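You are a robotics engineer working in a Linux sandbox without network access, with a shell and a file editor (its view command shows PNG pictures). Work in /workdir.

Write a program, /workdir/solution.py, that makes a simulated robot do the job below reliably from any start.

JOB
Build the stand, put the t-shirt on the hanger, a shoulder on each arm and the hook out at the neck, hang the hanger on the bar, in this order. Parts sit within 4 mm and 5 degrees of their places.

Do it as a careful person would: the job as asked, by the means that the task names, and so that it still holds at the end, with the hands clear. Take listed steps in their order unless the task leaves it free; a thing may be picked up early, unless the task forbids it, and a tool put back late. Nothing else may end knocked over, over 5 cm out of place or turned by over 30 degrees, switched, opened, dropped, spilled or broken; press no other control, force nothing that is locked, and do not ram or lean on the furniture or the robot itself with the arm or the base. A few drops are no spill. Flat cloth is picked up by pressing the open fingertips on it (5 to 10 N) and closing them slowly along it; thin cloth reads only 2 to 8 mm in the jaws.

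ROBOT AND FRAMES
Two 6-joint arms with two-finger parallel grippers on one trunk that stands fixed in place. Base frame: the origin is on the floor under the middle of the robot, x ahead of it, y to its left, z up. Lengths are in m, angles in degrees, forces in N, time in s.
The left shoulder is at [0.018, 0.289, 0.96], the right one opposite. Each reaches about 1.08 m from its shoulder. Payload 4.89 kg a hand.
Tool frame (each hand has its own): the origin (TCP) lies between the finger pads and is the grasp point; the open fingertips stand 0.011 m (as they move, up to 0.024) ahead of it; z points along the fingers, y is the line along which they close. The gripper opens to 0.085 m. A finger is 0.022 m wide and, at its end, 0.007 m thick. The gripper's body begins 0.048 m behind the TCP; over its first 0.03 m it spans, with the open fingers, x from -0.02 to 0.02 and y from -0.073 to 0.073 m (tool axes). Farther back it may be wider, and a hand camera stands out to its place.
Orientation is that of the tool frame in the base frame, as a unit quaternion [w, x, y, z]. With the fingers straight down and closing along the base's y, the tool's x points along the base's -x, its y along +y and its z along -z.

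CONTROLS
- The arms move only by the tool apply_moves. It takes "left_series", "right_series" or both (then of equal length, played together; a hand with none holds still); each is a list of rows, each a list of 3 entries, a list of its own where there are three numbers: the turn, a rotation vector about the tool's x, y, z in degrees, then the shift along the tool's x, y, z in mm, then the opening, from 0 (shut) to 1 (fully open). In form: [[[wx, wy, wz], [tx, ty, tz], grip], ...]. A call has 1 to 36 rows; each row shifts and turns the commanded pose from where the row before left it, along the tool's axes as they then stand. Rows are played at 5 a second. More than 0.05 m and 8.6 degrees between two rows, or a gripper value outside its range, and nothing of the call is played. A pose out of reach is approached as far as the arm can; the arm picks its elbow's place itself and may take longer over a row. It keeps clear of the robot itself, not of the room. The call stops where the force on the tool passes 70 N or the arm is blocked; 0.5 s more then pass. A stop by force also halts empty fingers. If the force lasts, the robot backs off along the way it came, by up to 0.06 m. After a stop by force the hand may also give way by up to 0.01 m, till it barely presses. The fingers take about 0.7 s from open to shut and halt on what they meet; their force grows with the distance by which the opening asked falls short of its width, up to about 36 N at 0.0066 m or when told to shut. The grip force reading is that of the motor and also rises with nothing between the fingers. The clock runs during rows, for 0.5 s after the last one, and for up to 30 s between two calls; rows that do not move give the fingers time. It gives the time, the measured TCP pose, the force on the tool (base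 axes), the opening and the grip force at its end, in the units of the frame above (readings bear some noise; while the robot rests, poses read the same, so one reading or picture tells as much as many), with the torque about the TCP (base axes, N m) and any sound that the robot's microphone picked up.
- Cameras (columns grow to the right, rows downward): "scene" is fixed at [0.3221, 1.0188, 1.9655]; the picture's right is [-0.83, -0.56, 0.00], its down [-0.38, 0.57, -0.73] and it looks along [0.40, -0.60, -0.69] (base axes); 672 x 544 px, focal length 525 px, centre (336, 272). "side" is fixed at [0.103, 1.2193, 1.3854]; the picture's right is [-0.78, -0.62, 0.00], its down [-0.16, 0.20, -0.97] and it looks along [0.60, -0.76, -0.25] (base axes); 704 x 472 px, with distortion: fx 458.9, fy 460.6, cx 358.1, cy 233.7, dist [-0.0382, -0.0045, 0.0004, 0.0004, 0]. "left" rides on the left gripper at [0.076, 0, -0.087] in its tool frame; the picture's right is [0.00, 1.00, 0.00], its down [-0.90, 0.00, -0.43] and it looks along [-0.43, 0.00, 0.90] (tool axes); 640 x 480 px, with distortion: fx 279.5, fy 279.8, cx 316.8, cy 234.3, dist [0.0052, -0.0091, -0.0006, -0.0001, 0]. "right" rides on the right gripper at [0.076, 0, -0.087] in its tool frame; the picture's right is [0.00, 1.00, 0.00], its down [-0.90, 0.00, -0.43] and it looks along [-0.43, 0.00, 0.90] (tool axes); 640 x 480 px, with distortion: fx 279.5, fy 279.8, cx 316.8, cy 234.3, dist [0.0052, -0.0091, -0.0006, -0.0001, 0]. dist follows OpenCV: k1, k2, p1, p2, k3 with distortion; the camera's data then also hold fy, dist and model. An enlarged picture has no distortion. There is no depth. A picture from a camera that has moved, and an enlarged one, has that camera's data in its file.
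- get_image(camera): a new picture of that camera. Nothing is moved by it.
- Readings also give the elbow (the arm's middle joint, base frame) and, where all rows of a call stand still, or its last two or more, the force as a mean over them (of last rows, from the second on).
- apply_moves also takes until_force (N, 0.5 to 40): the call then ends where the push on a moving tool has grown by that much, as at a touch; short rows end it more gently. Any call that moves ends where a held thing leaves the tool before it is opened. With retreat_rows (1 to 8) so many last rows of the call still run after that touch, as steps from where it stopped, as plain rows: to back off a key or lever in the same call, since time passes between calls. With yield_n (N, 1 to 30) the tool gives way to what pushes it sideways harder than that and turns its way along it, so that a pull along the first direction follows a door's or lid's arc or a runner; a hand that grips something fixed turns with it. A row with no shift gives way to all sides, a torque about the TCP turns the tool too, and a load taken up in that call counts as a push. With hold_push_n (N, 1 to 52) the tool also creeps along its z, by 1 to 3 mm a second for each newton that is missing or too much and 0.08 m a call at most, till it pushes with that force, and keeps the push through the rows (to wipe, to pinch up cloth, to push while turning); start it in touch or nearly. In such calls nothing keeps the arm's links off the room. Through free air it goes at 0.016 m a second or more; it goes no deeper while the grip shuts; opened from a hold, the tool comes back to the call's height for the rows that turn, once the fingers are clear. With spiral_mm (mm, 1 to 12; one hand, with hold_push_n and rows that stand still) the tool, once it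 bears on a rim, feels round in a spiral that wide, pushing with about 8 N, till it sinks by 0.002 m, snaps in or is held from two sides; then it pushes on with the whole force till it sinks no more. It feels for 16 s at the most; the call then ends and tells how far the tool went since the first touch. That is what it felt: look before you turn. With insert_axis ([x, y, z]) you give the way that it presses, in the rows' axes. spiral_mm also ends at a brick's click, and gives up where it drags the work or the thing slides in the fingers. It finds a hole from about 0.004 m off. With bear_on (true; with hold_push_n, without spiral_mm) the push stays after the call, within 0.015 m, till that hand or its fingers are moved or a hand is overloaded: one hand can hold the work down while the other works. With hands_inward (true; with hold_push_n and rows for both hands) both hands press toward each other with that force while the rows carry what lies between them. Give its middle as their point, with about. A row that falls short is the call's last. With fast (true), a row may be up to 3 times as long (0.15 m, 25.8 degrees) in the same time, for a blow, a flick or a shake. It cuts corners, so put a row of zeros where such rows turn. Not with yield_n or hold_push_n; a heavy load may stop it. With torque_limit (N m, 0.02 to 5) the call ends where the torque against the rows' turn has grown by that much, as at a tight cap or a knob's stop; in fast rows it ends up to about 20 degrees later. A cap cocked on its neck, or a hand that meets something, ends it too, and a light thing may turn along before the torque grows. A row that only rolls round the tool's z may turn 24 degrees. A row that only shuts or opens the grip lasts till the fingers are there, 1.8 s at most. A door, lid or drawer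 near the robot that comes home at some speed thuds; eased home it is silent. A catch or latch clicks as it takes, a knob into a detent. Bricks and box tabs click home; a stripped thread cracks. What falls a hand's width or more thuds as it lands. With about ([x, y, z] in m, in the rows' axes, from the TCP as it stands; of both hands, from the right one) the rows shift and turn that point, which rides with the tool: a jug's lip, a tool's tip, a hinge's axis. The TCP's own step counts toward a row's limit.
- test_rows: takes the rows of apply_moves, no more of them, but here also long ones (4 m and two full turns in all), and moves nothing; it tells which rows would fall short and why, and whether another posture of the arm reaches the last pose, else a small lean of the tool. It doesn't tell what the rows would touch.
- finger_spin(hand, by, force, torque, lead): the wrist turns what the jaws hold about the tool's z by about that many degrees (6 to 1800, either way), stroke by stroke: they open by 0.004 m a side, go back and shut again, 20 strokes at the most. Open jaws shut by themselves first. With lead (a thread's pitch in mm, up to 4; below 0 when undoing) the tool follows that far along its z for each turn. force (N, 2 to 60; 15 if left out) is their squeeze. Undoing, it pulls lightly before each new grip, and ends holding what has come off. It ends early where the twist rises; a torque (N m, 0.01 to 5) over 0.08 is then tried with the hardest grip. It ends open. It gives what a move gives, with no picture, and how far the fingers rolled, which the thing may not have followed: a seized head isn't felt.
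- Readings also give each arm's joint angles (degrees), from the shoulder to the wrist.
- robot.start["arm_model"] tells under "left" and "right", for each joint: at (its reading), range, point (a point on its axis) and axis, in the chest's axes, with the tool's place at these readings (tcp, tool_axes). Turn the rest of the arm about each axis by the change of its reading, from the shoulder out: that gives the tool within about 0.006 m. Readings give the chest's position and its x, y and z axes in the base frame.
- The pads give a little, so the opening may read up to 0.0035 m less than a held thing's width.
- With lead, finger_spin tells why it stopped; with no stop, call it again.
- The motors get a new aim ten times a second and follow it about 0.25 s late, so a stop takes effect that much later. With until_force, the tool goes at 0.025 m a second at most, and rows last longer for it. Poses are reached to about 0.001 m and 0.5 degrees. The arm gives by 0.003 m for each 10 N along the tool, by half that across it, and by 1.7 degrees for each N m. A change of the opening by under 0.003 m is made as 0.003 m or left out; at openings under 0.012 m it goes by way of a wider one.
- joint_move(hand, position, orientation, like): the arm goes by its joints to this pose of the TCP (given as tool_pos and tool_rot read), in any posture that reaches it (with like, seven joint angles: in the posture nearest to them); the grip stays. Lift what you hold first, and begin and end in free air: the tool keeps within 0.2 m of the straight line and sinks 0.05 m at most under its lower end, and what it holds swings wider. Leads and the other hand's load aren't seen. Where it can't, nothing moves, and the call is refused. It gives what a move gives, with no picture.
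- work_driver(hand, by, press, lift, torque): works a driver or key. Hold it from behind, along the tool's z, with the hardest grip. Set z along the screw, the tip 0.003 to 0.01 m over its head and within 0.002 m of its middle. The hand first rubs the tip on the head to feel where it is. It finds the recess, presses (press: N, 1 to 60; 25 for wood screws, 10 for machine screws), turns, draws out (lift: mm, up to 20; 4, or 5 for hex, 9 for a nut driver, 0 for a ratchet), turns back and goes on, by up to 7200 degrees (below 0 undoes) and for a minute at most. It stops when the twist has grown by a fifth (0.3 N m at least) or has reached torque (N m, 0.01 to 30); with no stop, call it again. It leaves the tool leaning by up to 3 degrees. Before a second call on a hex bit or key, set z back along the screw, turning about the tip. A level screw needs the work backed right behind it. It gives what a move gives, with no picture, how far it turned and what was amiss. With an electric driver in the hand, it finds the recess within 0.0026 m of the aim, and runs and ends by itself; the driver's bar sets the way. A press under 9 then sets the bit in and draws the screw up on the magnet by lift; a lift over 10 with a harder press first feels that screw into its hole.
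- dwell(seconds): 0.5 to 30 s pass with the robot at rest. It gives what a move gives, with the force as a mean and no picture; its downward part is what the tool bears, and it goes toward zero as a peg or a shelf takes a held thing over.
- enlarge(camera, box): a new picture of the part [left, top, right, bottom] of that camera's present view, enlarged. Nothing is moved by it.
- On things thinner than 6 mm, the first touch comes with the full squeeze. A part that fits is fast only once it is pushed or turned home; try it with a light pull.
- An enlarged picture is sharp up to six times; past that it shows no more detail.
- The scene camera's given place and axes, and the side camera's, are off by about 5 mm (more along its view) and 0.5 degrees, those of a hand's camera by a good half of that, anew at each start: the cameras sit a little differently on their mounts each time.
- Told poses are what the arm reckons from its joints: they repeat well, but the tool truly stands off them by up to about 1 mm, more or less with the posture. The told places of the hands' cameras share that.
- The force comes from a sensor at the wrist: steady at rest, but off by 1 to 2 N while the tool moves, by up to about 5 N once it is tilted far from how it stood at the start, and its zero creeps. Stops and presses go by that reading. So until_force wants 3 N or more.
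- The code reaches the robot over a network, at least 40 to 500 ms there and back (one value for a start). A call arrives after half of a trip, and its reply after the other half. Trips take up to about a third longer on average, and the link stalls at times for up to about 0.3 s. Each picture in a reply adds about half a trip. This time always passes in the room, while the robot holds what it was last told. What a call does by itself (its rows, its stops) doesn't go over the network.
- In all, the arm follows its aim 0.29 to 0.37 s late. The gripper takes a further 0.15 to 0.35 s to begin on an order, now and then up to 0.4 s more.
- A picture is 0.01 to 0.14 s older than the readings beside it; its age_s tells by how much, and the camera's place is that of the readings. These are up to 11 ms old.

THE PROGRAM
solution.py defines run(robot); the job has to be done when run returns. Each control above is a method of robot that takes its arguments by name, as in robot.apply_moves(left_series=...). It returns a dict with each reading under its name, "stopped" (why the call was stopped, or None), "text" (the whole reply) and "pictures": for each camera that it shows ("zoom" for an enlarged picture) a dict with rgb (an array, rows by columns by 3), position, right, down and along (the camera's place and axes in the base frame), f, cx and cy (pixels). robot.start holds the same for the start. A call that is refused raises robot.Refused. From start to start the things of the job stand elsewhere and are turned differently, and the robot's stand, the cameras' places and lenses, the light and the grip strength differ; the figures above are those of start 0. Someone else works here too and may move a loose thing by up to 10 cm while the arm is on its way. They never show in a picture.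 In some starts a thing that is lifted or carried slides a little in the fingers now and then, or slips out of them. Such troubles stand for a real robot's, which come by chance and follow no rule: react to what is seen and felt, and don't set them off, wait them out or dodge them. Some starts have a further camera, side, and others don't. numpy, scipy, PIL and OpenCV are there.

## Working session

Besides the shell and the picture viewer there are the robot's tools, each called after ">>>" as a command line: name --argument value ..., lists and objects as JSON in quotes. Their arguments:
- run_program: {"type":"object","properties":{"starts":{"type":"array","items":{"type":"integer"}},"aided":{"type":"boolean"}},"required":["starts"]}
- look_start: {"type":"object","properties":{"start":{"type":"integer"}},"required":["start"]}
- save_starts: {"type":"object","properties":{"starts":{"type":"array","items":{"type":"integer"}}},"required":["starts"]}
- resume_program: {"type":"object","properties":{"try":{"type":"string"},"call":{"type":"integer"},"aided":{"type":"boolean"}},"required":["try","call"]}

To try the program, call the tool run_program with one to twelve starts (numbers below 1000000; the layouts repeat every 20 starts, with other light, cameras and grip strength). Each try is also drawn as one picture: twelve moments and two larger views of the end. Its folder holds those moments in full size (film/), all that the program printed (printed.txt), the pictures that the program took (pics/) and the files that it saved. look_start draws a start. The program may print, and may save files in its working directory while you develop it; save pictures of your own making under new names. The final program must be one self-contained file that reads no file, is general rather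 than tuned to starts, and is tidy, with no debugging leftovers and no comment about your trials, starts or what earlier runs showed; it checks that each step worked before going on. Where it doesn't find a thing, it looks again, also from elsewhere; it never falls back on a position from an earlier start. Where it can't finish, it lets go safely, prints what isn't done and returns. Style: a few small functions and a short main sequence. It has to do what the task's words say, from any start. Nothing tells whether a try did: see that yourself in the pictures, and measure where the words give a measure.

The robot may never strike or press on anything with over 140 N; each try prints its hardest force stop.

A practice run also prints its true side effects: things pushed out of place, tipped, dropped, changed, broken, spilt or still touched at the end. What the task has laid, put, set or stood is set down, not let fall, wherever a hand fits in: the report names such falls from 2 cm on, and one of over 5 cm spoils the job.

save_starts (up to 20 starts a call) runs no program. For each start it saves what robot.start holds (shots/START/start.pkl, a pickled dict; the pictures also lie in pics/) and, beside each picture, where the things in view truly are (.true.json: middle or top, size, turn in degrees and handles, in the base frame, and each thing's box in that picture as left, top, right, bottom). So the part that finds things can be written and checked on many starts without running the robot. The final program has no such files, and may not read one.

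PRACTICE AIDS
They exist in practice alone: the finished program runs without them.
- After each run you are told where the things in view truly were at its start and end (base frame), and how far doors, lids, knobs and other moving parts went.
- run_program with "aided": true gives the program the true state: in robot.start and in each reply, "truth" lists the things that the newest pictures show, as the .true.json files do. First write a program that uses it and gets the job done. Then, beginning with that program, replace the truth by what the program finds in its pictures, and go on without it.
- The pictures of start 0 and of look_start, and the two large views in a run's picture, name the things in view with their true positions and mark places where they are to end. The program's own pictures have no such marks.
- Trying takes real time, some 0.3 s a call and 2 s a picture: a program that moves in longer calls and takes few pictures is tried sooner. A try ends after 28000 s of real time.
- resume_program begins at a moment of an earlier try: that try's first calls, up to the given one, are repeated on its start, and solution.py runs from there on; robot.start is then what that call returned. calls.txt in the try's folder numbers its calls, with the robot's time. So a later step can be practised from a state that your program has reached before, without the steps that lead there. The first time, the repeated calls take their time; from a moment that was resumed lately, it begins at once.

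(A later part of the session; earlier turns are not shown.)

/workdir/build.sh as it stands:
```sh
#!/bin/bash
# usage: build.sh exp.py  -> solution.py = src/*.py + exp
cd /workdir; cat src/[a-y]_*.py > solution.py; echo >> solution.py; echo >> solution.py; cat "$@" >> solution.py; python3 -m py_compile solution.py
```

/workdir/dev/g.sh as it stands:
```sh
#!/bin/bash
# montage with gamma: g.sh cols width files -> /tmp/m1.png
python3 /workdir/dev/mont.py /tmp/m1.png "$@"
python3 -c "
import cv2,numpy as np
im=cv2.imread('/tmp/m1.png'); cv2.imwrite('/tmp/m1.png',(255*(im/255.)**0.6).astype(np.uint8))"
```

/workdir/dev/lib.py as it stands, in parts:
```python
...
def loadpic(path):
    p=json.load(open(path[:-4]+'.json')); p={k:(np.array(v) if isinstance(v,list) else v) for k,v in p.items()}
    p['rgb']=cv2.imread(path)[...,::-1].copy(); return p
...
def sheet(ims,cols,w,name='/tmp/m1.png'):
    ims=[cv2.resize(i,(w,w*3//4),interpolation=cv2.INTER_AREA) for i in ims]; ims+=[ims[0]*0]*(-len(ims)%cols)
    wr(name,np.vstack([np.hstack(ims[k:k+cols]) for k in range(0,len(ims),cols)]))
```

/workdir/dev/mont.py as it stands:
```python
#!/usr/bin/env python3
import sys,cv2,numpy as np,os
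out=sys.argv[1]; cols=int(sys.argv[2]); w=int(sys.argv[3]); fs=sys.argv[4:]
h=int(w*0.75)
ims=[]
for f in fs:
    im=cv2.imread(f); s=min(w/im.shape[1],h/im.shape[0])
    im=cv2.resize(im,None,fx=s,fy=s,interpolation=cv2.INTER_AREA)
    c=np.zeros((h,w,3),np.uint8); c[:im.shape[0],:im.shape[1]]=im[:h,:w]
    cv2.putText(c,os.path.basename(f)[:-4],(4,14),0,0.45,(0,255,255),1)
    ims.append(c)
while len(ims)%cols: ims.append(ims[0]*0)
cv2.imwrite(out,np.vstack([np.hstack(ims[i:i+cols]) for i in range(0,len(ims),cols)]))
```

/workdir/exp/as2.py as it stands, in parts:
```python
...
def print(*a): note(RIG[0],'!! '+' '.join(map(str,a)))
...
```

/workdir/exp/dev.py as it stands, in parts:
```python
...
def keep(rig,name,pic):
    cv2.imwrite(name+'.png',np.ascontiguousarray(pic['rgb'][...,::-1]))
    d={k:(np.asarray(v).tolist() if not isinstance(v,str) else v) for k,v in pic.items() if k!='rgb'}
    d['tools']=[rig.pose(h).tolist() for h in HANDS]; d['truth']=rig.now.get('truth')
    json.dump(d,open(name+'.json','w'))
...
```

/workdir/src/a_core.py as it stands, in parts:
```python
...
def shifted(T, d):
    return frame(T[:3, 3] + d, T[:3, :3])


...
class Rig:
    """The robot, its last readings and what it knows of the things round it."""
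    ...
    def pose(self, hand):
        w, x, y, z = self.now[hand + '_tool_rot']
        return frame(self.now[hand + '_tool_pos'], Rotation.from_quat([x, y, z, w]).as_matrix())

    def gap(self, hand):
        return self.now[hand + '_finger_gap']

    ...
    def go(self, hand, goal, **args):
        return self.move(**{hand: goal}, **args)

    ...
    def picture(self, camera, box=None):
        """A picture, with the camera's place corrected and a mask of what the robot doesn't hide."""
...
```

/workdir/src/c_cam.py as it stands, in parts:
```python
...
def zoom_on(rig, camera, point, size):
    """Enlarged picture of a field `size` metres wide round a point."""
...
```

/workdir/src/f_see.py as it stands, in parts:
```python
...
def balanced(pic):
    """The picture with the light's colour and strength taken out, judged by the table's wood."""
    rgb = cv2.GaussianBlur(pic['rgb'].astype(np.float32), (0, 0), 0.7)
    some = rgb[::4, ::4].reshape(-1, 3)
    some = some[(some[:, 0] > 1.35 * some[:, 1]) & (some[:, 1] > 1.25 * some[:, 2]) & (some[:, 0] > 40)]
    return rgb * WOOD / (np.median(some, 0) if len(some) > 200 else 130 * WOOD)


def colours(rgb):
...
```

```bash
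cd /workdir && cat src/f_see.py src/g_find.py; cat exp/dev.py exp/as2.py dev/lib.py
```

```text
# ---------------------------------------------------------------- reading pictures

WOOD = np.array([1.0, 0.637, 0.44], np.float32)


def balanced(pic):
    """The picture with the light's colour and strength taken out, judged by the table's wood."""
    rgb = cv2.GaussianBlur(pic['rgb'].astype(np.float32), (0, 0), 0.7)
    some = rgb[::4, ::4].reshape(-1, 3)
    some = some[(some[:, 0] > 1.35 * some[:, 1]) & (some[:, 1] > 1.25 * some[:, 2]) & (some[:, 0] > 40)]
    return rgb * WOOD / (np.median(some, 0) if len(some) > 200 else 130 * WOOD)


def colours(rgb):
    r, g, b = np.moveaxis(rgb, -1, 0)
    grey, purple = (g > 0.86 * r) & (b > 0.86 * g), (g < 0.86 * r) & (b > 0.96 * g)
    cloth = purple & (g < 0.68 * r) & (r < 0.95)
    black = (r < 0.42) & ~cloth | (r < 0.6) & grey
    return {'table': (b < 0.96 * g) & (g < 0.86 * r) & ~black, 'black': black, 'grey': grey & (g > 0.4),
            'white': grey & (g > 0.72), 'pink': purple & ~cloth & (r > 0.7), 'cloth': cloth,
            'rack': (g > 0.76 * r) & (g < 0.86 * r) & (b < 0.77 * g) & (r > 0.8)}


def sample(image, pixels):
    flat = pixels.reshape(-1, 2).astype(np.float32)
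    flat = np.resize(flat, (-(-len(flat) // 1000), 1000, 2))
    values = cv2.remap(image, flat[..., 0], flat[..., 1], cv2.INTER_LINEAR)
    return values.reshape((-1,) + image.shape[2:])[:pixels.size // 2].reshape(pixels.shape[:-1] + image.shape[2:])


class TopView:
    """Pictures redrawn as a map of a level plane: for each colour, the share of them that show it."""

    def __init__(self, pics, centre, half, pixel):
        self.pixel, self.eye = pixel, pics[0]['position']
        self.corner = np.array(centre) - [half[0], half[1], 0]
        grid = self.point(np.stack(np.meshgrid(np.arange(2 * half[1] / pixel), np.arange(2 * half[0] / pixel)), -1))
        self.seen, sums = 0, {}
        for pic in pics:
            pixels = project(pic, grid)
            clear = sample(pic['clear'], pixels) > 0.99
            self.seen = self.seen + clear
            for name, mask in colours(sample(balanced(pic), pixels)).items():
                sums[name] = sums.get(name, 0) + (mask & clear)
        self.share = {name: (s / np.maximum(self.seen, 1)).astype(np.float32) for name, s in sums.items()}

    def point(self, pixels):
        return self.corner + self.pixel * (np.asarray(pixels)[..., 1:] * X + np.asarray(pixels)[..., :1] * Y)

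    def pixels(self, points):
        """Where the first picture's camera sees points on the map."""
        rays_ = points - self.eye
        hits = self.eye + rays_ * (self.corner[2] - self.eye[2]) / rays_[..., 2:]
        return (hits - self.corner)[..., 1::-1] / self.pixel

    def figure(self, colour, strokes, yaws):
        """For each place, the best match of a flat figure of strokes (from, to, width) and its yaw."""
        reach = int(max(np.linalg.norm(end) for s in strokes for end in s[:2]) / self.pixel + 0.04 / self.pixel)
        best, best_yaw = np.zeros((2,) + self.seen.shape)
        for yaw in yaws:
            inner, gap, outer = np.zeros((3, 2 * reach + 1, 2 * reach + 1), np.float32)
            for a, b, width in strokes:
                ends = np.round((np.array([a, b]) @ turn(Z, yaw)[1::-1, :2].T / self.pixel + reach) * 16).astype(int).tolist()
                for canvas, more in ((inner, 0), (gap, 0.012), (outer, 0.028)):
                    cv2.line(canvas, *ends, 1, max(1, round((width + more) / self.pixel)), shift=4)
            kernel = inner / inner.sum() - (outer - gap) / (outer - gap).sum()
            score = cv2.filter2D(self.share[colour], -1, kernel, borderType=cv2.BORDER_CONSTANT)
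            best_yaw[score > best] = yaw
            best = np.maximum(best, score)
        return best, best_yaw

    def peak(self, scores, yaws):
        _, top, _, at = cv2.minMaxLoc(scores)
        return top, frame(self.point(at), turn(Z, yaws[at[::-1]]))

    def strip(self, colour, T, length, width):
        """A colour's share on a millimetre grid along the x axis of T."""
        grid = np.stack(np.meshgrid(np.arange(-width / 2, width / 2 + 5e-4, 0.001), np.arange(-length / 2, length / 2 + 5e-4, 0.001), 0), -1)
        return sample(self.share[colour], (placed(T, grid[:, :, 0, [1, 0, 2]]) - self.corner)[..., 1::-1] / self.pixel)


def rods(view):
    """The tubes and the bar that a map at the rack's height shows."""
    scores, yaws = view.figure('grey', [((-0.16, 0), (0.16, 0), 0.008)], range(-90, 90, 2))
    places = view.point(np.stack(np.meshgrid(*map(np.arange, scores.shape[::-1])), -1))
    found = []
    while (peak := view.peak(scores, yaws))[0] > 0.72:
        score, T = peak
        local = np.abs((places - T[:3, 3]) @ T[:3, :3])
        scores[(local[..., 0] < 0.3) & (local[..., 1] < 0.025)] = 0
        strip = view.strip('grey', T, 0.6, 0.028)
        runs, _ = ndimage.label(ndimage.uniform_filter1d(strip.sum(1), 7) > 5)
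        along = np.flatnonzero(runs == np.bincount(runs[200:400]).argmax())
        slope, side = np.polyfit(along - along.mean(), strip[along] @ np.arange(-14, 15) / (strip[along].sum(1) + 1e-3), 1)
        T = T @ frame([along.mean() / 1000 - 0.3, side / 1000, 0], turn(Z, np.degrees(slope)))
        if view.strip('rack', T, 0.3, 0.05).mean() < 0.01:
            T[:3, 3] += (T[:3, 3] - view.eye) * (T[2, 3] - TABLE - 0.008) / (view.eye[2] - T[2, 3])
        if 315 < len(along) < 355:
            found.append(Part('tube', T @ frame(-0.1675 * X, turn(Y, 90)), score))
        elif 355 <= len(along) < 440:
            found.append(Part('bar', shifted(T, -0.008 * Z), score))
    return found


def matched(view, blob, corner, kind, T):
    """Shifts a part until its outline has the blob's centre; returns their overlap and the pose."""
    rings = [np.vstack([end + r * spokes(b - a, 14) for end in (a, b)]) for a, b, r in SOLIDS[kind]]
    centre = np.array(ndimage.center_of_mass(blob))[::-1]
    T = shifted(T, (view.point(centre + corner) - view.point(view.pixels(middle_of(kind, T)))) * [1, 1, 0])
    for _ in range(3):
        drawn = np.zeros(blob.shape, np.uint8)
        for ring in rings:
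            cv2.fillConvexPoly(drawn, cv2.convexHull(np.round((view.pixels(placed(T, ring)) - corner) * 16).astype(np.int32)), 1, shift=4)
        m = cv2.moments(drawn)
        if not m['m00']:
            return 0.0, T
        off = (centre - [m['m10'] / m['m00'], m['m01'] / m['m00']]) * view.pixel
        T = shifted(T, np.r_[off[::-1], 0] * (view.eye[2] - middle_of(kind, T)[2]) / (view.eye[2] - view.corner[2]))
    return (blob & (drawn > 0)).sum() / (blob | (drawn > 0)).sum(), T


def small_parts(view):
    """The small parts that a one-picture map shows."""
    found = []
    for colour in sorted(set(COLOUR.values())):
        grain = np.ones((max(2, round(0.002 / view.pixel)) | 1,) * 2, np.uint8)
        mask = cv2.morphologyEx(view.share[colour], cv2.MORPH_CLOSE, grain) > 0
        labels, _ = ndimage.label(mask)
        for k, box in enumerate(ndimage.find_objects(labels), 1):
            box = tuple(slice(max(s.start - int(0.015 / view.pixel), 0), s.stop + int(0.015 / view.pixel)) for s in box)
            blob = ndimage.binary_fill_holes(labels[box] == k)
            rim = ndimage.binary_dilation(blob, iterations=int(0.005 / view.pixel)) & ~blob
            if not 3e-4 < blob.sum() * view.pixel ** 2 < 4e-3 or view.seen[box][rim].mean() < 0.95 or view.share['table'][box][rim].mean() < 0.4:
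                continue

            def attempt(kind, rest, yaw):
                T = frame(view.point([box[1].start, box[0].start]) * [1, 1, 0] + TABLE * Z, turn(Z, yaw)) @ rest
                return *matched(view, blob, [box[1].start, box[0].start], kind, T), kind, rest, yaw

            tries = [attempt(kind, rest, yaw) for kind in COLOUR if COLOUR[kind] == colour for rest in RESTS[kind]
                     for yaw in range(0, 360, 20 if kind == 'hook' or rest[2, 2] < 0.9 else 360)]
            tries = sorted(tries, key=lambda t: -t[0])[:4]
            for step in (7, 3, 1):
                tries = [max([t] + [attempt(*t[2:4], t[4] + s) for s in (-step, step)], key=lambda t: t[0]) for t in tries]
            overlap, T, kind = max(tries, key=lambda t: t[0] + 0.03 * (t[3] is RESTS[t[2]][0]))[:3]
            if overlap > 0.62:
                found.append(Part(kind, T, overlap))
    return found


def outline(eye, T, solids):
    """Points on the edges that cylinders show to a camera, and the edges' directions there."""
    points, directions = [], []
    for a, b, r in solids:
        a, b = placed(T, [a, b])
        axis = unit(b - a)
        out = spokes(axis, 28)
        for end, facing in ((a, -axis), (b, axis)) if np.linalg.norm(b - a) > 0.001 else ((b, axis),):
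            shown = (out @ (eye - end) > 0) | (facing @ (eye - end) > 0)
            points += [end + r * out[shown]]
            directions += [np.cross(axis, out[shown])]
        line = np.linspace(a, b, min(int(np.linalg.norm(b - a) / 0.002), 40))
        for side in (r, -r):
            points += [line + side * unit(np.cross(axis, eye - a))]
            directions += [np.tile(axis, (len(line), 1))]
    return np.vstack(points), np.vstack(directions)


def slopes_of(pic, blur):
    image = cv2.GaussianBlur(np.sqrt(pic['rgb'].astype(np.float32) + 4), (0, 0), blur)
    return np.dstack([cv2.Sobel(image, -1, *d) * blur / 8 for d in ((1, 0), (0, 1))])


def edge_fit(pics, T, solids, shifts, turns=()):
    """Moves a model within +-shifts and +-turns (rotation vectors) till it lies on the pictures' edges.

    Returns the share of its outline that found an edge, and the pose."""
    ranges = np.array([np.r_[s, 0, 0, 0] for s in shifts] + [np.r_[0, 0, 0, np.radians(t)] for t in turns])
    size = max(np.linalg.norm(p) + r for a, b, r in solids for p in (a, b))
    spans = np.linalg.norm(ranges[:, :3], axis=1) + size * np.linalg.norm(ranges[:, 3:], axis=1)
    step = next(s for s in np.arange(0.001, 1, 0.0002) if np.prod(2 * (spans // s) + 1) < 5000)
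    best, counts = np.zeros(len(ranges)), spans // step
    while step > 0.0001:
        scales = [np.arange(-n, n + 1) * step / span for n, span in zip(counts, spans)]
        tries = best + np.stack(np.meshgrid(*scales), -1).reshape(-1, len(ranges))
        motions = tries @ ranges
        spins = Rotation.from_rotvec(motions[:, 3:]).as_matrix()
        score = 0
        for pic in pics:
            points, directions = outline(pic['position'], T, solids)
            slopes = slopes_of(pic, max(0.6 * step * pic['f'] / np.linalg.norm(T[:3, 3] - pic['position']), 1.2))
            pixels = project(pic, (points - T[:3, 3]) @ spins.transpose(0, 2, 1) + T[:3, 3] + motions[:, None, :3])
            along = project(pic, points + 0.001 * directions) - project(pic, points)
            along /= np.linalg.norm(along, axis=1, keepdims=True)
            across = np.linalg.norm(sample(slopes[..., :3].copy(), pixels) * along[:, 1:] - sample(slopes[..., 3:].copy(), pixels) * along[:, :1], axis=-1)
            score = score + (across / (across + 0.3)).mean(1) / len(pics)
        k = np.argmax(score - 0.01 * np.abs(tries).max(1))
        best, step, counts = tries[k], step / 2, np.full(len(ranges), 2 if len(ranges) < 5 else 1)
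    return score[k], frame(T[:3, 3] + motions[k, :3], spins[k] @ T[:3, :3])


# ---------------------------------------------------------------- finding things

SOCKET_TOP, RACK_HEIGHT = 0.782, 0.746
LONG = ('tube', 'bar')
BASE_FIGURE = [((-0.2, 0), (0.2, 0), 0.036), ((-0.2, -0.11), (-0.2, 0.11), 0.036), ((0.2, -0.11), (0.2, 0.11), 0.036)]
SOCKET = [rod(0, 0.0001, 0.00845), rod(-0.03, 0, 0.0145)]


def look_at(rig, hand, target, size, views, also=()):
    """Goes to the first of the views (arguments of `sighting`) that is reached and unobstructed; takes a picture."""
    room = Room(rig, hand, gap=None if rig.held[hand] else SPAN)
    blockers = np.vstack([room.arm, room.things])

    def rate(T):
        if slack(joints_for(hand, T)) < 0:
            return 0
        eye = placed(T, LENS)
        lines = [chain(eye, p + 0.06 * unit(eye - p), 0.003) for p in (target, *also)]
        return min(room.ease(T), distances(np.vstack(lines), blockers).min() / 0.01)

    T = choose((sighting(target, *view) for view in views), rate, f'the {hand} camera has no view of {target.round(2)}')
    travel(rig, hand, T, None if rig.held[hand] else 1)
    return zoom_on(rig, hand, target, size)


def from_above(hand, target, distance):
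    return [(distance, outward(hand, target) + yaw, lean, 0, off)
            for lean, off in ((0, 5), (12, 5), (25, 10), (38, 10), (50, 15)) for yaw in (0, 30, -30, 60, -60)]


def overview(rig, shift):
    pics = []
    for hand in HANDS:
        for y in (0.12, 0.42):
            travel(rig, hand, tool(np.array([0.66, SIDE[hand] * y, 1.1]) + shift), None if rig.held[hand] else 1)
            pics.append(rig.picture(hand))
        park(rig, hand)
    return pics


def distinct(parts):
    kept = []
    for part in sorted(parts, key=lambda p: -p.score):
        if all(np.linalg.norm(part.middle - other.middle) > 0.03 for other in kept):
            kept.append(part)
    return kept


def raise_post(rig, hand, top):
    foot = rig.sockets[hand]
    rig.fixed[hand] = chain([*foot[:2], TABLE], [*foot[:2], top], 0.016 + 0.02 * (top - SOCKET_TOP))


def note_base(rig, view):
    score, T = view.peak(*view.figure('white', BASE_FIGURE, range(20, 162, 2)))
    if score < 0.45:
        raise Failed('the base is not in sight')
    rig.fixed['base'] = carried(T, np.vstack([chain([*a, -0.012], [*b, -0.012], 0.017) for a, b, _ in BASE_FIGURE]))
    for hand in HANDS:
        socket = placed(T, [0.2 * SIDE[hand], 0, SOCKET_TOP - T[2, 3]])
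        if hand not in rig.sockets or np.linalg.norm(socket - rig.sockets[hand]) > 0.015:
            rig.sockets[hand] = socket
        raise_post(rig, hand, rig.fixed[hand][-1, 2] if hand in rig.fixed else SOCKET_TOP)


def survey(rig, attempt=0):
    """Looks over the table, from elsewhere at each attempt, and notes what lies where."""
    pics = overview(rig, ([0, 0, 0], [-0.08, -0.1, 0.03], [0.02, 0.1, -0.03])[attempt % 3])
    view = TopView(pics, [0.8, 0, 0.732], (0.45, 0.9), 0.003)
    note_base(rig, view)
    heap = view.point(9 * np.argwhere(ndimage.minimum_filter(view.share['cloth'], 21)[::9, ::9] > 0.6)[:, ::-1])
    rig.fixed['shirt'] = np.column_stack([heap, np.full(len(heap), 0.04)])
    small = [part for pic in pics for part in small_parts(TopView([pic], [*pic['position'][:2], 0.735] + 0.1 * X, (0.3, 0.36), 0.0012))]
    long = [part for pic in pics for part in rods(TopView([pic], [*pic['position'][:2], RACK_HEIGHT] + 0.2 * X, (0.45, 0.45), 0.003))]
    rig.loose = distinct(small + long)
    behind = max([rig.sockets['right'][0] + 0.13] + [part.balls()[:, 0].max() for part in long])
    rig.fixed['sheet'] = np.vstack([chain([behind + x, -0.8, z], [behind + x, 0, z], 0.06, 17) for x, z in ((0.085, 0.77), (0.13, 0.86), (0.18, 0.95))])


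def inspect(rig, hand, part):
    """Looks at a loose part from close by and notes what lies there now; returns the parts of its kind."""
    spot = part.middle
    if part.kind in LONG:
        yaw = wrap(yaw_of(part.pose[:3, 2 if part.kind == 'tube' else 0]), 180)
        views = [(0.36, yaw, lean, roll, 12) for lean in (0, 10, 20, 30) for roll in (90, -90)]
        found = rods(TopView([look_at(rig, hand, spot, 0.9, views)], [*spot[:2], RACK_HEIGHT], (0.33, 0.33), 0.002))
    else:
        pic = look_at(rig, hand, spot, 0.18, from_above(hand, spot, 0.22))
        found = [p for p in small_parts(TopView([pic], [*spot[:2], 0.735], (0.1, 0.1), 0.0005)) if p.score > 0.7]
    rig.loose = found + [p for p in rig.loose if p is not part and
                         all(np.linalg.norm(p.middle - q.middle) > (0.09 if p.kind in LONG and q.kind in LONG else 0.04) for q in found)]
    return [p for p in found if p.kind == part.kind]


def calibrate(rig, hand):
    """Finds how the hand's camera sits on its mount, from several views of its socket."""
    socket, pics = rig.sockets[hand], []
    for distance, lean, roll, off in ((0.2, 15, 70, 5), (0.2, 15, -70, 5), (0.26, 5, 140 * SIDE[hand], 20), (0.25, 30, 0, 30), (0.2, 45, 0, 5)):
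        views = [(distance, outward(hand, socket) + yaw, lean + more, roll, off) for more in (0, 12, 24) for yaw in (0, 25, -25)]
        pics.append(look_at(rig, hand, socket, 0.09, views))
    pixels = [project(pic, edge_fit([pic], frame(socket), SOCKET, [0.018 * X, 0.018 * Y])[1][:3, 3]) for pic in pics]

    def errors(x):
        misses = [on_level(remounted(pic, x), pixel, SOCKET_TOP)[:2] - x[6:] for pic, pixel in zip(pics, pixels)]
        return np.r_[np.ravel(misses) / 0.0003, x[:3] / 0.003, x[3:6] / 0.005]

    fit = optimize.least_squares(errors, np.r_[np.zeros(6), socket[:2]], x_scale=0.003)
    if fit.cost > 30:
        raise Failed(f'the views of the {hand} socket disagree')
    rig.mounts[hand], rig.sockets[hand] = rig.mounts[hand] + fit.x[:6], np.r_[fit.x[6:], SOCKET_TOP]


import time, json
np.set_printoptions(precision=4, suppress=True, linewidth=200)
def truth(rig,name): return [t for t in rig.now.get('truth',[]) if t['name']==name]
def note(rig,m):
    with open('log.txt','a') as f: f.write(f"[{time.strftime('%H:%M:%S')} t={rig.now['clock']}] {m}\n")
def keep(rig,name,pic):
    cv2.imwrite(name+'.png',np.ascontiguousarray(pic['rgb'][...,::-1]))
    d={k:(np.asarray(v).tolist() if not isinstance(v,str) else v) for k,v in pic.items() if k!='rgb'}
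    d['tools']=[rig.pose(h).tolist() for h in HANDS]; d['truth']=rig.now.get('truth')
    json.dump(d,open(name+'.json','w'))
def layout(rig):
    b=[t for t in rig.robot.start['truth'] if t['name']=='rail base'][0]['centre']
    L=[(.857,.092),(.846,-.191),(.882,-.073),(.856,.036),(.903,.053),(.908,-.017),(.947,-.068),(.906,-.087),(.899,-.039),(.915,-.058),(.913,-.038),(.901,-.022),(.888,.003),(.927,-.067),(.897,.083),(.926,-.033),(.915,.01),(.91,-.022),(.916,-.052),(.939,-.061)]
    return int(np.argmin(np.linalg.norm(np.array(L)-b[:2],axis=1)))
EDGE=[.464,.468,.568,.528,.52,.524,.568,.552,.528,.572,.508,.528,.536,.56,.524,.524,.512,.524,.512,.57]
def looking(target, distance, yaw, lean, roll=0, up=0):
    """tool pose whose camera has the target `up` degrees above its axis"""
    T=tool([0,0,0],yaw,lean,roll); a=np.radians(25.5+up)
    T[:3,3]=np.array(target)-T[:3,:3]@(LENS+distance*np.array([-np.sin(a),0,np.cos(a)]))
    return T
NAMES={'joiner':'tube joiner','hook':'side hook','head':'post head','knob':'end knob','tube':'steel tube','bar':'top bar','eye':'top bar'}
MID={'joiner':[0,0,.038],'hook':[.025,0,.0115],'head':[0,0,.036],'knob':[0,0,.016],'tube':[0,0,.1675],'bar':[0,0,.008],'eye':[.2,0,.008]}
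import pickle
COUNT=[0]
def nearest(rig,kind,T):
    c=placed(T,MID[kind]); ts=truth(rig,NAMES[kind])
    if not ts: return 'unseen'
    t=min(ts,key=lambda t:np.linalg.norm(c-t['centre'])); return f"{np.round((c-t['centre'])*1000).astype(int).tolist()} yaw {t['yaw']} tilt {t['tilt']}"
RIG=[]
_ef=edge_fit
def edge_fit(pics,T,solids,shifts,turns=()):
    s,R=_ef(pics,T,solids,shifts,turns); rig=RIG[0]; COUNT[0]+=1
    if solids is not SOCKET or len(pics)>1:
        pickle.dump(dict(pics=[{**{k:v for k,v in p.items() if k not in('rgb','clear')},'png':cv2.imencode('.png',p['rgb'])[1]} for p in pics],T=T,solids=solids,shifts=shifts,turns=turns,R=R,score=s,truth=rig.now.get('truth'),
            tools=[rig.pose(h) for h in HANDS],held={h:p and (p.kind,p.pose) for h,p in rig.held.items()}),open(f'fit{COUNT[0]:03d}.pkl','wb'))
        note(rig,f'fit{COUNT[0]} n{len(pics)} {s:.2f} d {np.round((R-T)[:3,3]*1000,1)} {angle_between(R,T):.1f}deg')
    return s,R
_cg=correct_grip
def correct_grip(rig,hand,pics):
    p=rig.held[hand]; a=nearest(rig,p.kind,rig.pose(hand)@p.pose); _cg(rig,hand,pics); q=rig.held[hand]
    note(rig,f'grip {p.kind} before {a} after {nearest(rig,p.kind,rig.pose(hand)@q.pose)}')
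    if np.linalg.norm(p.pose[:3,3]-q.pose[:3,3])>0.007 and 'truth' in rig.now:
        c=[min([np.linalg.norm(placed(rig.pose(hand)@x.pose,MID[x.kind])-t['centre']) for t in truth(rig,NAMES[p.kind])]+[1]) for x in (p,q)]
        if c[0]<c[1]: rig.held[hand]=p; note(rig,'OVERRIDE grip')
def true_top(rig,hand,z):
    pts=[t['centre'] for t in rig.now['truth'] if t['name'] in('steel tube','tube joiner','post head') and np.linalg.norm(np.array(t['centre'][:2])-rig.sockets[hand][:2])<0.04 and 0.85<t['centre'][2]<z and t['tilt']<8]
    if not pts: return on_post(rig,hand,z)
    c=np.array(max(pts,key=lambda p:p[2])); f=on_post(rig,hand,0.755 if z<1.2 else 0.9); return f+(c-f)*(z-f[2])/(c[2]-f[2])
_fm=find_mouth
def find_mouth(rig,hand,joint,pics):
    try: m=_fm(rig,hand,joint,pics)
    except Failed:
        if 'truth' not in rig.now: raise
        m=np.zeros(3)
    if 'truth' not in rig.now: return m
    rig.picture('scene'); t=true_top(rig,hand,joint.mouth); note(rig,f'mouth {hand} {joint.kind} vs truth {np.round((m-t)*1000,1)}')
    if np.linalg.norm(m-t)>0.007: note(rig,'OVERRIDE mouth'); return t
    return m
_pk=pick
def pick(rig,hand,part,P,G):
    note(rig,f'pick {hand} {part.kind} {part.score:.2f} err {nearest(rig,part.kind,part.pose)} myyaw {yaw_of(part.pose[:3,2 if part.kind=="knob" else 0]):.0f}'); _pk(rig,hand,part,P,G); note(rig,f'gap {rig.gap(hand)}')
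_fi=feel_in
def feel_in(place,depth=0.01):
    rig=RIG[0]; hs=[]
    def pl(o,**how):
        h=place(o,**how)
        if 'options' in how: hs.append(round(h*1000,1))
        return h
    try: return _fi(pl,depth)
    finally: note(rig,f'pecks {hs}')
_sh=slide_home
def slide_home(place,way):
    r=_sh(place,way); rig=RIG[0]; note(rig,f"home {r*1000:.1f} F {rig.force('left')} {rig.force('right')}"); return r
def press_home(rig,hand,place,way):
    place(0.003*Z,step=0.005); f0=rig.force(hand); out=[]
    for k in range(0,26):
        h=place(-0.001*k*Z,step=0.001,rest=2); f=rig.force(hand)-f0; heard=[l for l in rig.now['text'].split('\n') if 'heard' in l]
        out.append(f"{h*1000:.1f}:{f[2]:.0f}/{np.linalg.norm(f[:2]):.0f}{heard or ''}")
        if f[2]>42 or heard: break
    note(rig,'press '+' '.join(out)); keep(rig,f'knob{hand}',zoom_on(rig,hand,on_post(rig,hand,1.44),0.1)); return bool(heard)
_mo=mount
def mount(rig,hand,joint):
    _mo(rig,hand,joint); rig.picture('scene'); note(rig,f'== {hand} {joint.kind} '+nearest(rig,joint.kind,frame(on_post(rig,hand,joint.seat),turn(Z,90*SIDE[hand]))))
_ca=calibrate
def calibrate(rig,hand):
    _ca(rig,hand); b=truth(rig,'rail base'); note(rig,f"cal {rig.mounts[hand][:3]*1000} {b and (rig.sockets[hand]-b[0]['centre']+SIDE[hand]*0.2*heading(b[0]['yaw']))[:2]*1000}")
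def print(*a): note(RIG[0],'!! '+' '.join(map(str,a)))
def run(robot):
    rig=Rig(robot); RIG.append(rig)
    call=rig.call
    def logged(name,**a):
        r=call(name,**a)
        if r.get('stopped') and 'until_force' not in a or 'heard' in r.get('text','') : note(rig,f"   stop {r.get('stopped')} {[l for l in r['text'].splitlines() if 'heard' in l]}")
        return r
    rig.call=logged
    try: build_stand(rig)
    except Failed as e: print('GAVE UP',e)
    for h in HANDS: park(rig,h)
    rig.picture('scene'); note(rig,'end '+' '.join(f"{t['name'].split()[-1]}{t['centre']}{t['tilt']}" for t in rig.now.get('truth',[]) if t['centre'][2]>1.3))
import glob
for f in sorted(glob.glob('/workdir/src/[a-y]_*.py')): exec(compile(open(f).read(),f,'exec'))
import json, pickle, os, sys, time
np.set_printoptions(precision=4,suppress=True,linewidth=180)
def loadpic(path):
    p=json.load(open(path[:-4]+'.json')); p={k:(np.array(v) if isinstance(v,list) else v) for k,v in p.items()}
    p['rgb']=cv2.imread(path)[...,::-1].copy(); return p
def wr(name,im,gamma=1):
    im=np.asarray(im)
    if im.dtype==bool: im=im*255
    if gamma!=1: im=255*(im/255.)**gamma
    im=np.clip(im,0,255).astype(np.uint8)
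    cv2.imwrite(name,im[...,::-1] if im.ndim==3 else im)
def ortho(pic,centre,size,z,px=0.0005,yaw=0):
    """top view: image up = +x (rotated by yaw), image left = +y"""
    nx,ny=int(size[0]/px),int(size[1]/px)
    i,j=np.mgrid[:nx,:ny]
    P=np.array([centre[0],centre[1],z])+((nx/2-i)*px)[...,None]*heading(yaw)+((ny/2-j)*px)[...,None]*heading(yaw+90)
    uv=project(pic,P).astype(np.float32)
    return cv2.remap(pic['rgb'],uv[...,0],uv[...,1],cv2.INTER_CUBIC)
def loadrun(path,hand=None):
    p=json.load(open(path[:-4]+'.json')); tr=p.pop('truth'); p={k:(np.array(v) if isinstance(v,list) else v) for k,v in p.items()}
    p['rgb']=cv2.imread(path)[...,::-1].copy(); p['truth']=tr
    k=int(np.argmin([np.linalg.norm(placed(T,LENS)-p['position']) for T in p['tools']])); p['tool']=p['tools'][k]; p['hand']=HANDS[k]
    p['clear']=clear_of(p,carried(p['tool'],np.vstack([HAND_BALLS[[2,5,6,7]],finger_balls(p.get('gaps',[0.085]*2)[k])]))); return p
def tr(p,name): return [t for t in p['truth'] if t['name']==name]
NAMES={'joiner':'tube joiner','hook':'side hook','head':'post head','knob':'end knob','tube':'steel tube','bar':'top bar'}
def alltruth(pics):
    return list({(t['name'],tuple(t['centre'])):t for p in pics for t in p['truth']}.values())
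def overlay(p,T,solids,col=(0,255,0),im=None):
    im=(255*(p['rgb']/255.)**0.7).astype(np.uint8).copy() if im is None else im
    for u in project(p,outline(p['position'],T,solids)[0]): cv2.circle(im,tuple(np.round(u).astype(int)),1,col,-1)
    return im
def sheet(ims,cols,w,name='/tmp/m1.png'):
    ims=[cv2.resize(i,(w,w*3//4),interpolation=cv2.INTER_AREA) for i in ims]; ims+=[ims[0]*0]*(-len(ims)%cols)
    wr(name,np.vstack([np.hstack(ims[k:k+cols]) for k in range(0,len(ims),cols)]))
```

```bash
cd /workdir && ls runs/019_start21 | head -30; sed -n 1,30p runs/019_start21/log.txt | cut -c1-200; sed -n 36,46p runs/019_start21/calls.txt | cut -c1-300; echo; grep -n "joiner" runs/019_start46/log.txt | cut -c1-200 | head; ls runs/019_start46/pics | grep png | tr '\n' ' ' | cut -c1-2000
```

```text
calls.txt
film
film.png
log.txt
pics
printed.txt
solution.py
[03:36:42 t=44.8] cal [1.2924 1.7321 2.4394] [0.0075 0.1906]
[03:37:01 t=67.4] cal [-3.093  -1.1214  0.3649] [-1.0291 -0.0737]
[03:37:09 t=75.0] pick right tube 0.98 err [0, -2, 0] yaw -100.0 tilt 90 myyaw -10
[03:37:20 t=86.8] gap 0.0156
[03:37:32 t=98.7] !! the tube is not where the left hand reached for it; trying again
[03:38:12 t=129.5] !! the tube is not where the left hand reached for it; trying again
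[03:38:54 t=162.1] !! the tube is not where the left hand reached for it; trying again
[03:39:39 t=198.8] !! the tube is not where the left hand reached for it; trying again
[03:39:39 t=198.8] !! GAVE UP the tube is not where the left hand reached for it
[03:39:47 t=205.7] end 
36 83.6 s apply_moves
37 85.0 s apply_moves
38 86.8 s apply_moves
39 90.8 s apply_moves
40 94.0 s apply_moves
41 97.5 s apply_moves
42 98.7 s apply_moves
43 101.6 s apply_moves
44 101.8 s get_image
45 104.2 s apply_moves
46 104.4 s get_image

23:[03:39:36 t=201.7] pick left joiner 0.70 err [5, -2, 0] yaw 95.0 tilt 0 myyaw -7
27:[03:39:59 t=221.9] grip joiner before [4, 0, 0] yaw 117.0 tilt 0 after [0, 1, -24] yaw 117.0 tilt 0
30:[03:40:05 t=227.7] mouth left joiner vs truth [-0.5 -0.2  0.4]
33:[03:40:51 t=274.1] == left joiner [0, 1, 0] yaw 117.0 tilt 0
34:[03:42:43 t=400.9] !! no joiner is to be had; trying again
35:[03:44:58 t=544.3] !! no joiner is to be had; trying again
36:[03:47:30 t=698.3] !! no joiner is to be had; trying again
37:[03:49:48 t=846.7] !! no joiner is to be had; trying again
38:[03:49:48 t=846.7] !! GAVE UP no joiner is to be had
000_left.png 000_right.png 000_scene.png 000_side.png 002_left.png 005_left.png 009_right.png 011_right.png 015_zoom.png 017_zoom.png 020_zoom.png 022_zoom.png 025_zoom.png 029_zoom.png 032_zoom.png 034_zoom.png 037_zoom.png 039_zoom.png 043_zoom.png 061_zoom.png 063_zoom.png 066_zoom.png 067_zoom.png 069_scene.png 079_scene.png 083_zoom.png 090_zoom.png 093_zoom.png 095_zoom.png 096_zoom.png 097_zoom.png 100_scene.png 109_scene.png 112_zoom.png 115_zoom.png 122_zoom.png 124_zoom.png 126_zoom.png 127_zoom.png 128_zoom.png 131_scene.png 163_scene.png 166_zoom.png 168_zoom.png 170_left.png 173_left.png 176_right.png 178_right.png 182_zoom.png 184_left.png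 186_left.png 189_right.png 191_right.png 195_zoom.png 197_left.png 199_left.png 202_right.png 204_right.png 208_zoom.png 210_zoom.png 212_left.png 214_left.png 217_right.png 219_right.png 223_zoom.png 225_left.png 227_left.png 231_right.png 233_right.png 236_left.png 238_left.png 241_right.png 244_right.png 247_zoom.png 249_left.png 251_left.png 254_right.png 257_right.png 260_zoom.png 262_zoom.png 264_left.png 266_left.png 269_right.png 272_right.png 275_zoom.png 277_left.png 279_left.png 282_right.png 285_right.png 288_zoom.png 290_zoom.png 292_left.png 294_left.png 297_right.png 300_right.png 303_zoom.png 305_left.png 307_left.png 310_right.png 312_right.png 316_left.png 318_left.png 321_right.png 323_right.png 326_zoom.png 328_left.png 331_left.png 334_right.png 336_right.png 339_zoom.png 341_zoom.png 343_left.png 345_left.png 349_right.png 351_right.png 354_zoom.png 356_left.png 358_left.png 361_right.png 363_right.png 367_zoom.png 369_zoom.png 371_left.png 373_left.png 376_right.png 378_right.png 382_zoom.png 384_left.png 386_left.png 389_right.png 391_right.png 394_left.png 396_left.png 399_right.png 401_right.png 405_zoom.png 407_zoom.png 409_left.png 411_left.png 414_right.png 416_right.png 419_zoom.png 421_left.png 424_left.png 427_right.png 429_right.png 432_zoom.png 434_left.png 436_left.png 439_right.png
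```

```bash
cd /workdir && cat > /tmp/a.py <<'E'
exec(open('/workdir/dev/lib.py').read())
ims=[]
for d,ns in (('runs/019_start46',(166,168,182,195)),):
    for n in ns: ims.append(loadpic(f'{d}/pics/{n:03d}_zoom.png')['rgb'])
import re
for s in (73,131):
    fs=sorted(glob.glob(f'runs/019_start{s}/pics/*zoom.png'))
    for f in fs[-2:]: ims.append(loadpic(f)['rgb'])
sheet(ims,4,400)
E
python3 /tmp/a.py; grep -h "joiner" runs/019_start{73,131}/log.txt | cut -c1-160; cat runs/019_start46/pics/166_zoom.json | cut -c1-600
```

```text
[03:42:07 t=368.8] !! no joiner is to be had; trying again
[03:45:09 t=564.5] !! no joiner is to be had; trying again
[03:48:25 t=759.7] !! no joiner is to be had; trying again
[03:51:20 t=955.4] !! no joiner is to be had; trying again
[03:51:20 t=955.4] !! GAVE UP no joiner is to be had
[03:41:49 t=348.8] !! no joiner is to be had; trying again
[03:44:48 t=546.5] !! no joiner is to be had; trying again
[03:48:01 t=738.0] !! no joiner is to be had; trying again
[03:51:01 t=940.4] !! no joiner is to be had; trying again
[03:51:01 t=940.4] !! GAVE UP no joiner is to be had
{"position": [0.7789, -0.228, 0.9521], "right": [-0.2574, 0.9662, -0.0056], "down": [0.9052, 0.2432, 0.3486], "along": [0.3381, 0.0847, -0.9372], "f": 781.4, "cx": 320.8, "cy": 530.8, "age_s": 0.026}
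```

View /tmp/m1.png

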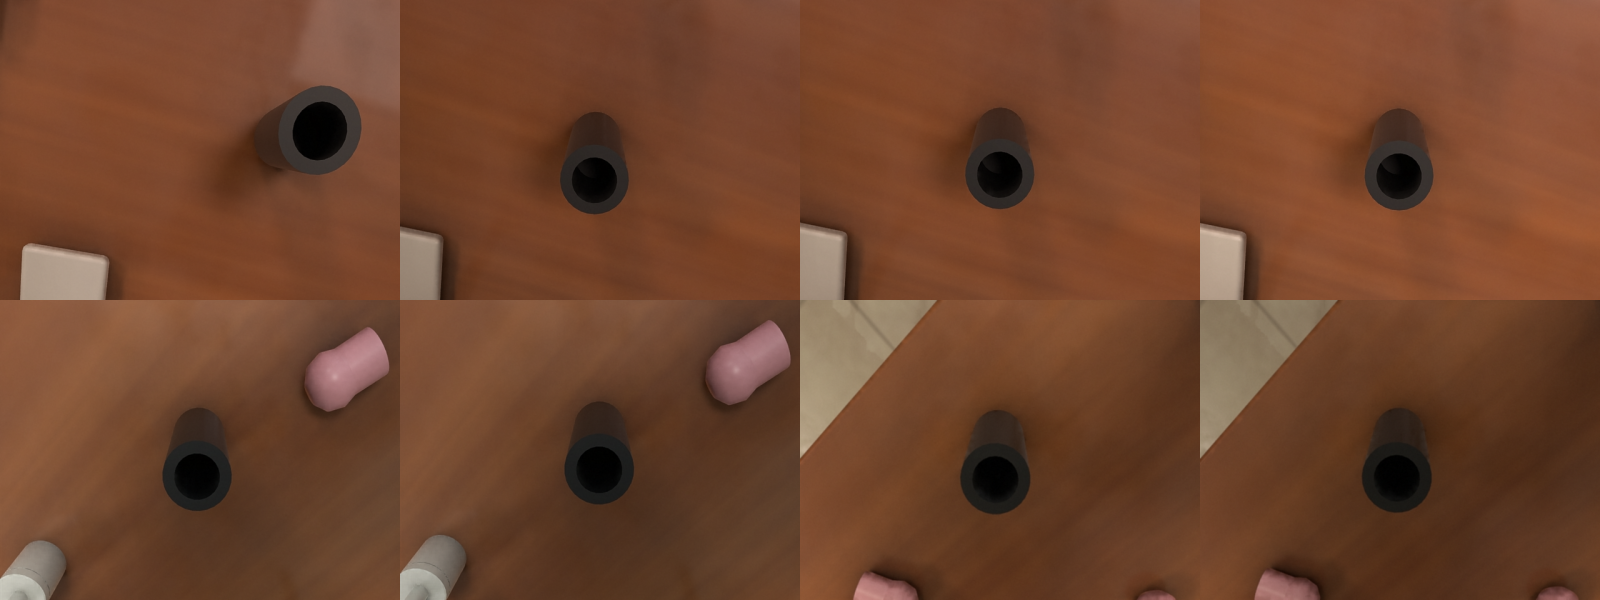

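```bash
cd /workdir && cat > /tmp/a.py <<'E'
exec(open('/workdir/dev/lib.py').read())
ims=[]
fs=['runs/019_start46/pics/166_zoom.png','runs/019_start46/pics/168_zoom.png']+[sorted(glob.glob(f'runs/019_start{s}/pics/*zoom.png'))[-1] for s in (73,131)]
for f in fs:
    p=loadpic(f); p['clear']=np.ones((480,640),np.float32)
    b=balanced(p); c=colours(b)
    ims.append(np.dstack([c['black'],c['cloth'],c['grey']]).astype(np.uint8)*255)
    col=np.argwhere(b[...,0]<0.1).mean(0).astype(int)
    print([b[r,col[1]].round(2).tolist() for r in range(col[0]-125,col[0]-35,12)])
sheet(ims,4,400)
E
python3 /tmp/a.py
```

```text
[[1.1399999856948853, 0.8700000047683716, 0.7900000214576721], [1.1299999952316284, 0.8700000047683716, 0.7900000214576721], [1.1200000047683716, 0.8600000143051147, 0.7699999809265137], [1.090000033378601, 0.8299999833106995, 0.7400000095367432], [1.0800000429153442, 0.8100000023841858, 0.7099999785423279], [0.5400000214576721, 0.5199999809265137, 0.5400000214576721], [0.5299999713897705, 0.5199999809265137, 0.5299999713897705], [0.05999999865889549, 0.05000000074505806, 0.05000000074505806]]
[[0.9200000166893005, 0.5899999737739563, 0.4099999964237213], [0.8399999737739563, 0.5299999713897705, 0.3700000047683716], [0.47999998927116394, 0.3400000035762787, 0.27000001072883606], [0.47999998927116394, 0.3400000035762787, 0.2800000011920929], [0.46000000834465027, 0.33000001311302185, 0.2800000011920929], [0.44999998807907104, 0.33000001311302185, 0.27000001072883606], [0.4300000071525574, 0.4000000059604645, 0.4099999964237213], [0.4000000059604645, 0.4099999964237213, 0.4300000071525574]]
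[[0.9700000286102295, 0.6000000238418579, 0.41999998688697815], [0.8600000143051147, 0.5299999713897705, 0.3799999952316284], [0.5400000214576721, 0.36000001430511475, 0.27000001072883606], [0.5299999713897705, 0.36000001430511475, 0.28999999165534973], [0.5199999809265137, 0.36000001430511475, 0.28999999165534973], [0.5, 0.3499999940395355, 0.28999999165534973], [0.33000001311302185, 0.3199999928474426, 0.3199999928474426], [0.33000001311302185, 0.3199999928474426, 0.33000001311302185]]
[[0.9599999785423279, 0.6000000238418579, 0.3700000047683716], [0.8399999737739563, 0.5199999809265137, 0.3199999928474426], [0.5, 0.3799999952316284, 0.33000001311302185], [0.49000000953674316, 0.3700000047683716, 0.3400000035762787], [0.47999998927116394, 0.3799999952316284, 0.3400000035762787], [0.46000000834465027, 0.36000001430511475, 0.33000001311302185], [0.3400000035762787, 0.3100000023841858, 0.3100000023841858], [0.30000001192092896, 0.3100000023841858, 0.3100000023841858]]
```

View /tmp/m1.png

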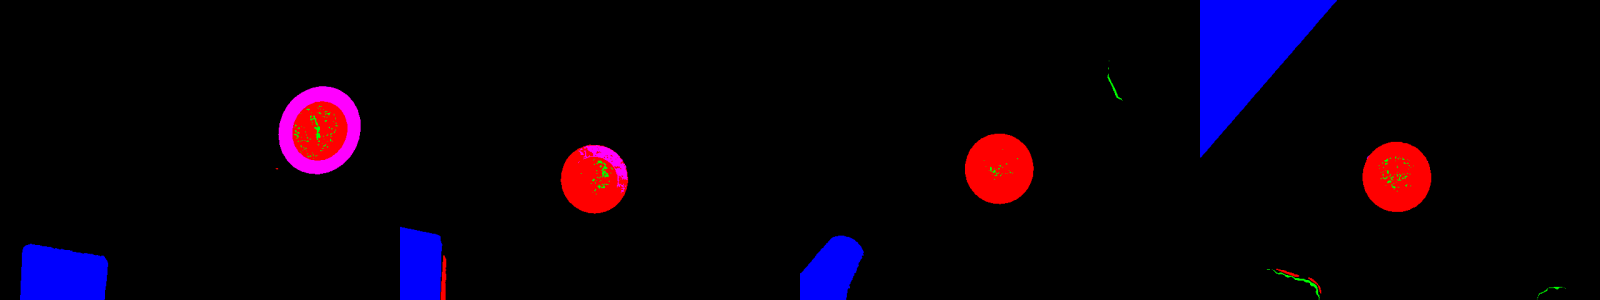

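```bash
cd /workdir && cat > exp/r1.py <<'E'
def run(robot):
    rig=Rig(robot); T=rig.pose('left'); print(T, rig.pose('right'), rig.gap('left'))
    stop=rig.go('left',shifted(T,0.07*T[:3,2]),step=0.005,options=dict(until_force=8),grips={'left':0.45})
    print(stop, rig.now['text'][:400]); print((np.linalg.inv(T)@rig.pose('left'))[:3,3])
    for c in ('left','right'): keep(rig,c,rig.picture(c))
    rig.robot.start['pictures']={'scene':rig.picture('scene')}
    keep(rig,'scene',zoom_on(rig,'scene',rig.pose('left')[:3,3],0.5))
E
./build.sh exp/dev.py exp/r1.py
```

```text
(no output)
```

>>> resume_program --try "019_start21" --call 40 --aided true

```text
start 21: the program ran to its end; ended at 99 s after 5 calls; force stops 0; side effects: cr tube1 is still touched; picture: runs/020_start21/film.png
truly, at the start (base frame, m): rail base middle [0.846, -0.191, 0.751], turned -90.0 degrees; steel tube middle [0.82, -0.505, 0.746], turned -100.0 degrees; steel tube middle [0.805, -0.588, 0.746], turned -100.0 degrees; tube joiner middle [0.551, -0.188, 0.758], turned -159.0 degrees; side hook middle [0.736, 0.078, 0.731], turned 166.0 degrees; post head middle [0.603, -0.012, 0.756], turned -25.0 degrees; steel tube middle [0.812, -0.547, 0.746], turned -100.0 degrees; steel tube middle [0.797, -0.629, 0.746], turned -100.0 degrees; tube joiner middle [0.631, -0.283, 0.758], turned 46.0 degrees; side hook middle [0.606, -0.069, 0.731], turned -164.0 degrees; post head middle [0.571, -0.258, 0.756], turned 177.0 degrees; top bar middle [0.79, -0.671, 0.746], turned -10.0 degrees; end knob middle [0.754, 0.193, 0.732], turned -142.0 degrees; end knob middle [0.625, -0.143, 0.732], turned 176.0 degrees; t-shirt middle [0.629, 0.29, 0.755], its own corners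 (two of the hem, then the upper outer ends) [[0.596, 0.273, 0.734], [0.562, 0.302, 0.721], [0.607, 0.245, 0.721], [0.542, 0.357, 0.721]], the middle of its top edge [0.671, 0.305, 0.722], 15% lying open; hanger middle [0.984, 0.307, 0.742], turned -97.0 degrees
truly, at the end (base frame, m): rail base middle [0.846, -0.191, 0.751], turned -90.0 degrees; steel tube middle [0.66, -0.001, 1.099], turned -63.0 degrees; steel tube middle [0.805, -0.588, 0.746], turned -100.0 degrees; tube joiner middle [0.551, -0.188, 0.758], turned -159.0 degrees; side hook middle [0.736, 0.078, 0.731], turned 166.0 degrees; post head middle [0.603, -0.012, 0.756], turned -25.0 degrees; steel tube middle [0.812, -0.546, 0.746], turned -100.0 degrees; steel tube middle [0.797, -0.629, 0.746], turned -100.0 degrees; tube joiner middle [0.631, -0.283, 0.758], turned 46.0 degrees; side hook middle [0.606, -0.069, 0.731], turned -164.0 degrees; post head middle [0.571, -0.258, 0.756], turned 177.0 degrees; top bar middle [0.789, -0.67, 0.746], turned -10.0 degrees; end knob middle [0.754, 0.193, 0.732], turned -142.0 degrees; end knob middle [0.625, -0.143, 0.732], turned 176.0 degrees; t-shirt middle [0.629, 0.29, 0.755], its own corners (two of the hem, then the upper outer ends) [[0.596, 0.273, 0.734], [0.562, 0.302, 0.721], [0.607, 0.245, 0.721], [0.542, 0.357, 0.721]], the middle of its top edge [0.671, 0.305, 0.722], 15% lying open; hanger middle [0.984, 0.307, 0.742], turned -97.0 degrees
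[[-0.4101  0.5699  0.712   0.6092]
 [ 0.2896  0.8217 -0.4909  0.0369]
 [-0.8648  0.0049 -0.5021  1.1541]
 [ 0.      0.      0.      1.    ]] [[-0.411  -0.5774  0.7055  0.6535]
 [-0.2844  0.8165  0.5025 -0.0032]
 [-0.8661  0.0059 -0.4998  1.0609]
 [ 0.      0.      0.      1.    ]] 0.0378
stopped in row 13 (left hand): the force on the tool changed by as much as was asked (hand on the other arm); the commanded pose now lies on the row's line, as far along as the tool got clock: 97.4
left_tool_pos: [0.6478, 0.0106, 1.127]
left_tool_rot: [0.476, 0.261, 0.826, -0.149]
left_force: [-1.5, -0.9, 2.2]
left_torque: [0.36, 0.0, 0.23]
left_finger_gap: 0.0378
left_grip_force: 0.1
left_joint angles: [19.5, 14.4, 0.0, 107.8, 181.2, 76.7, -8.0]
left_elbow: [0.1569, 0.3779, 1.372]
right_tool_pos: [0.6549, -0.0044, 1.059]
right_tool_rot: [0.473, -0.26, 0.826, 0.161]
right_force: 
[-0.      0.0003  0.054 ]
```

```bash
cd /workdir && dev/g.sh 3 520 runs/020_start21/{left,right,scene}.png; ls runs/020_start21 runs/020_start21/film
```

```text
runs/020_start21:
calls.txt
film
film.png
left.json
left.png
pics
printed.txt
right.json
right.png
scene.json
scene.png
solution.py

runs/020_start21/film:
00_0s.png
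01_6s.png
02_26s.png
03_38s.png
04_43s.png
05_57s.png
06_65s.png
07_80s.png
08_85s.png
09_91s.png
10_98s.png
11_99s.png
```

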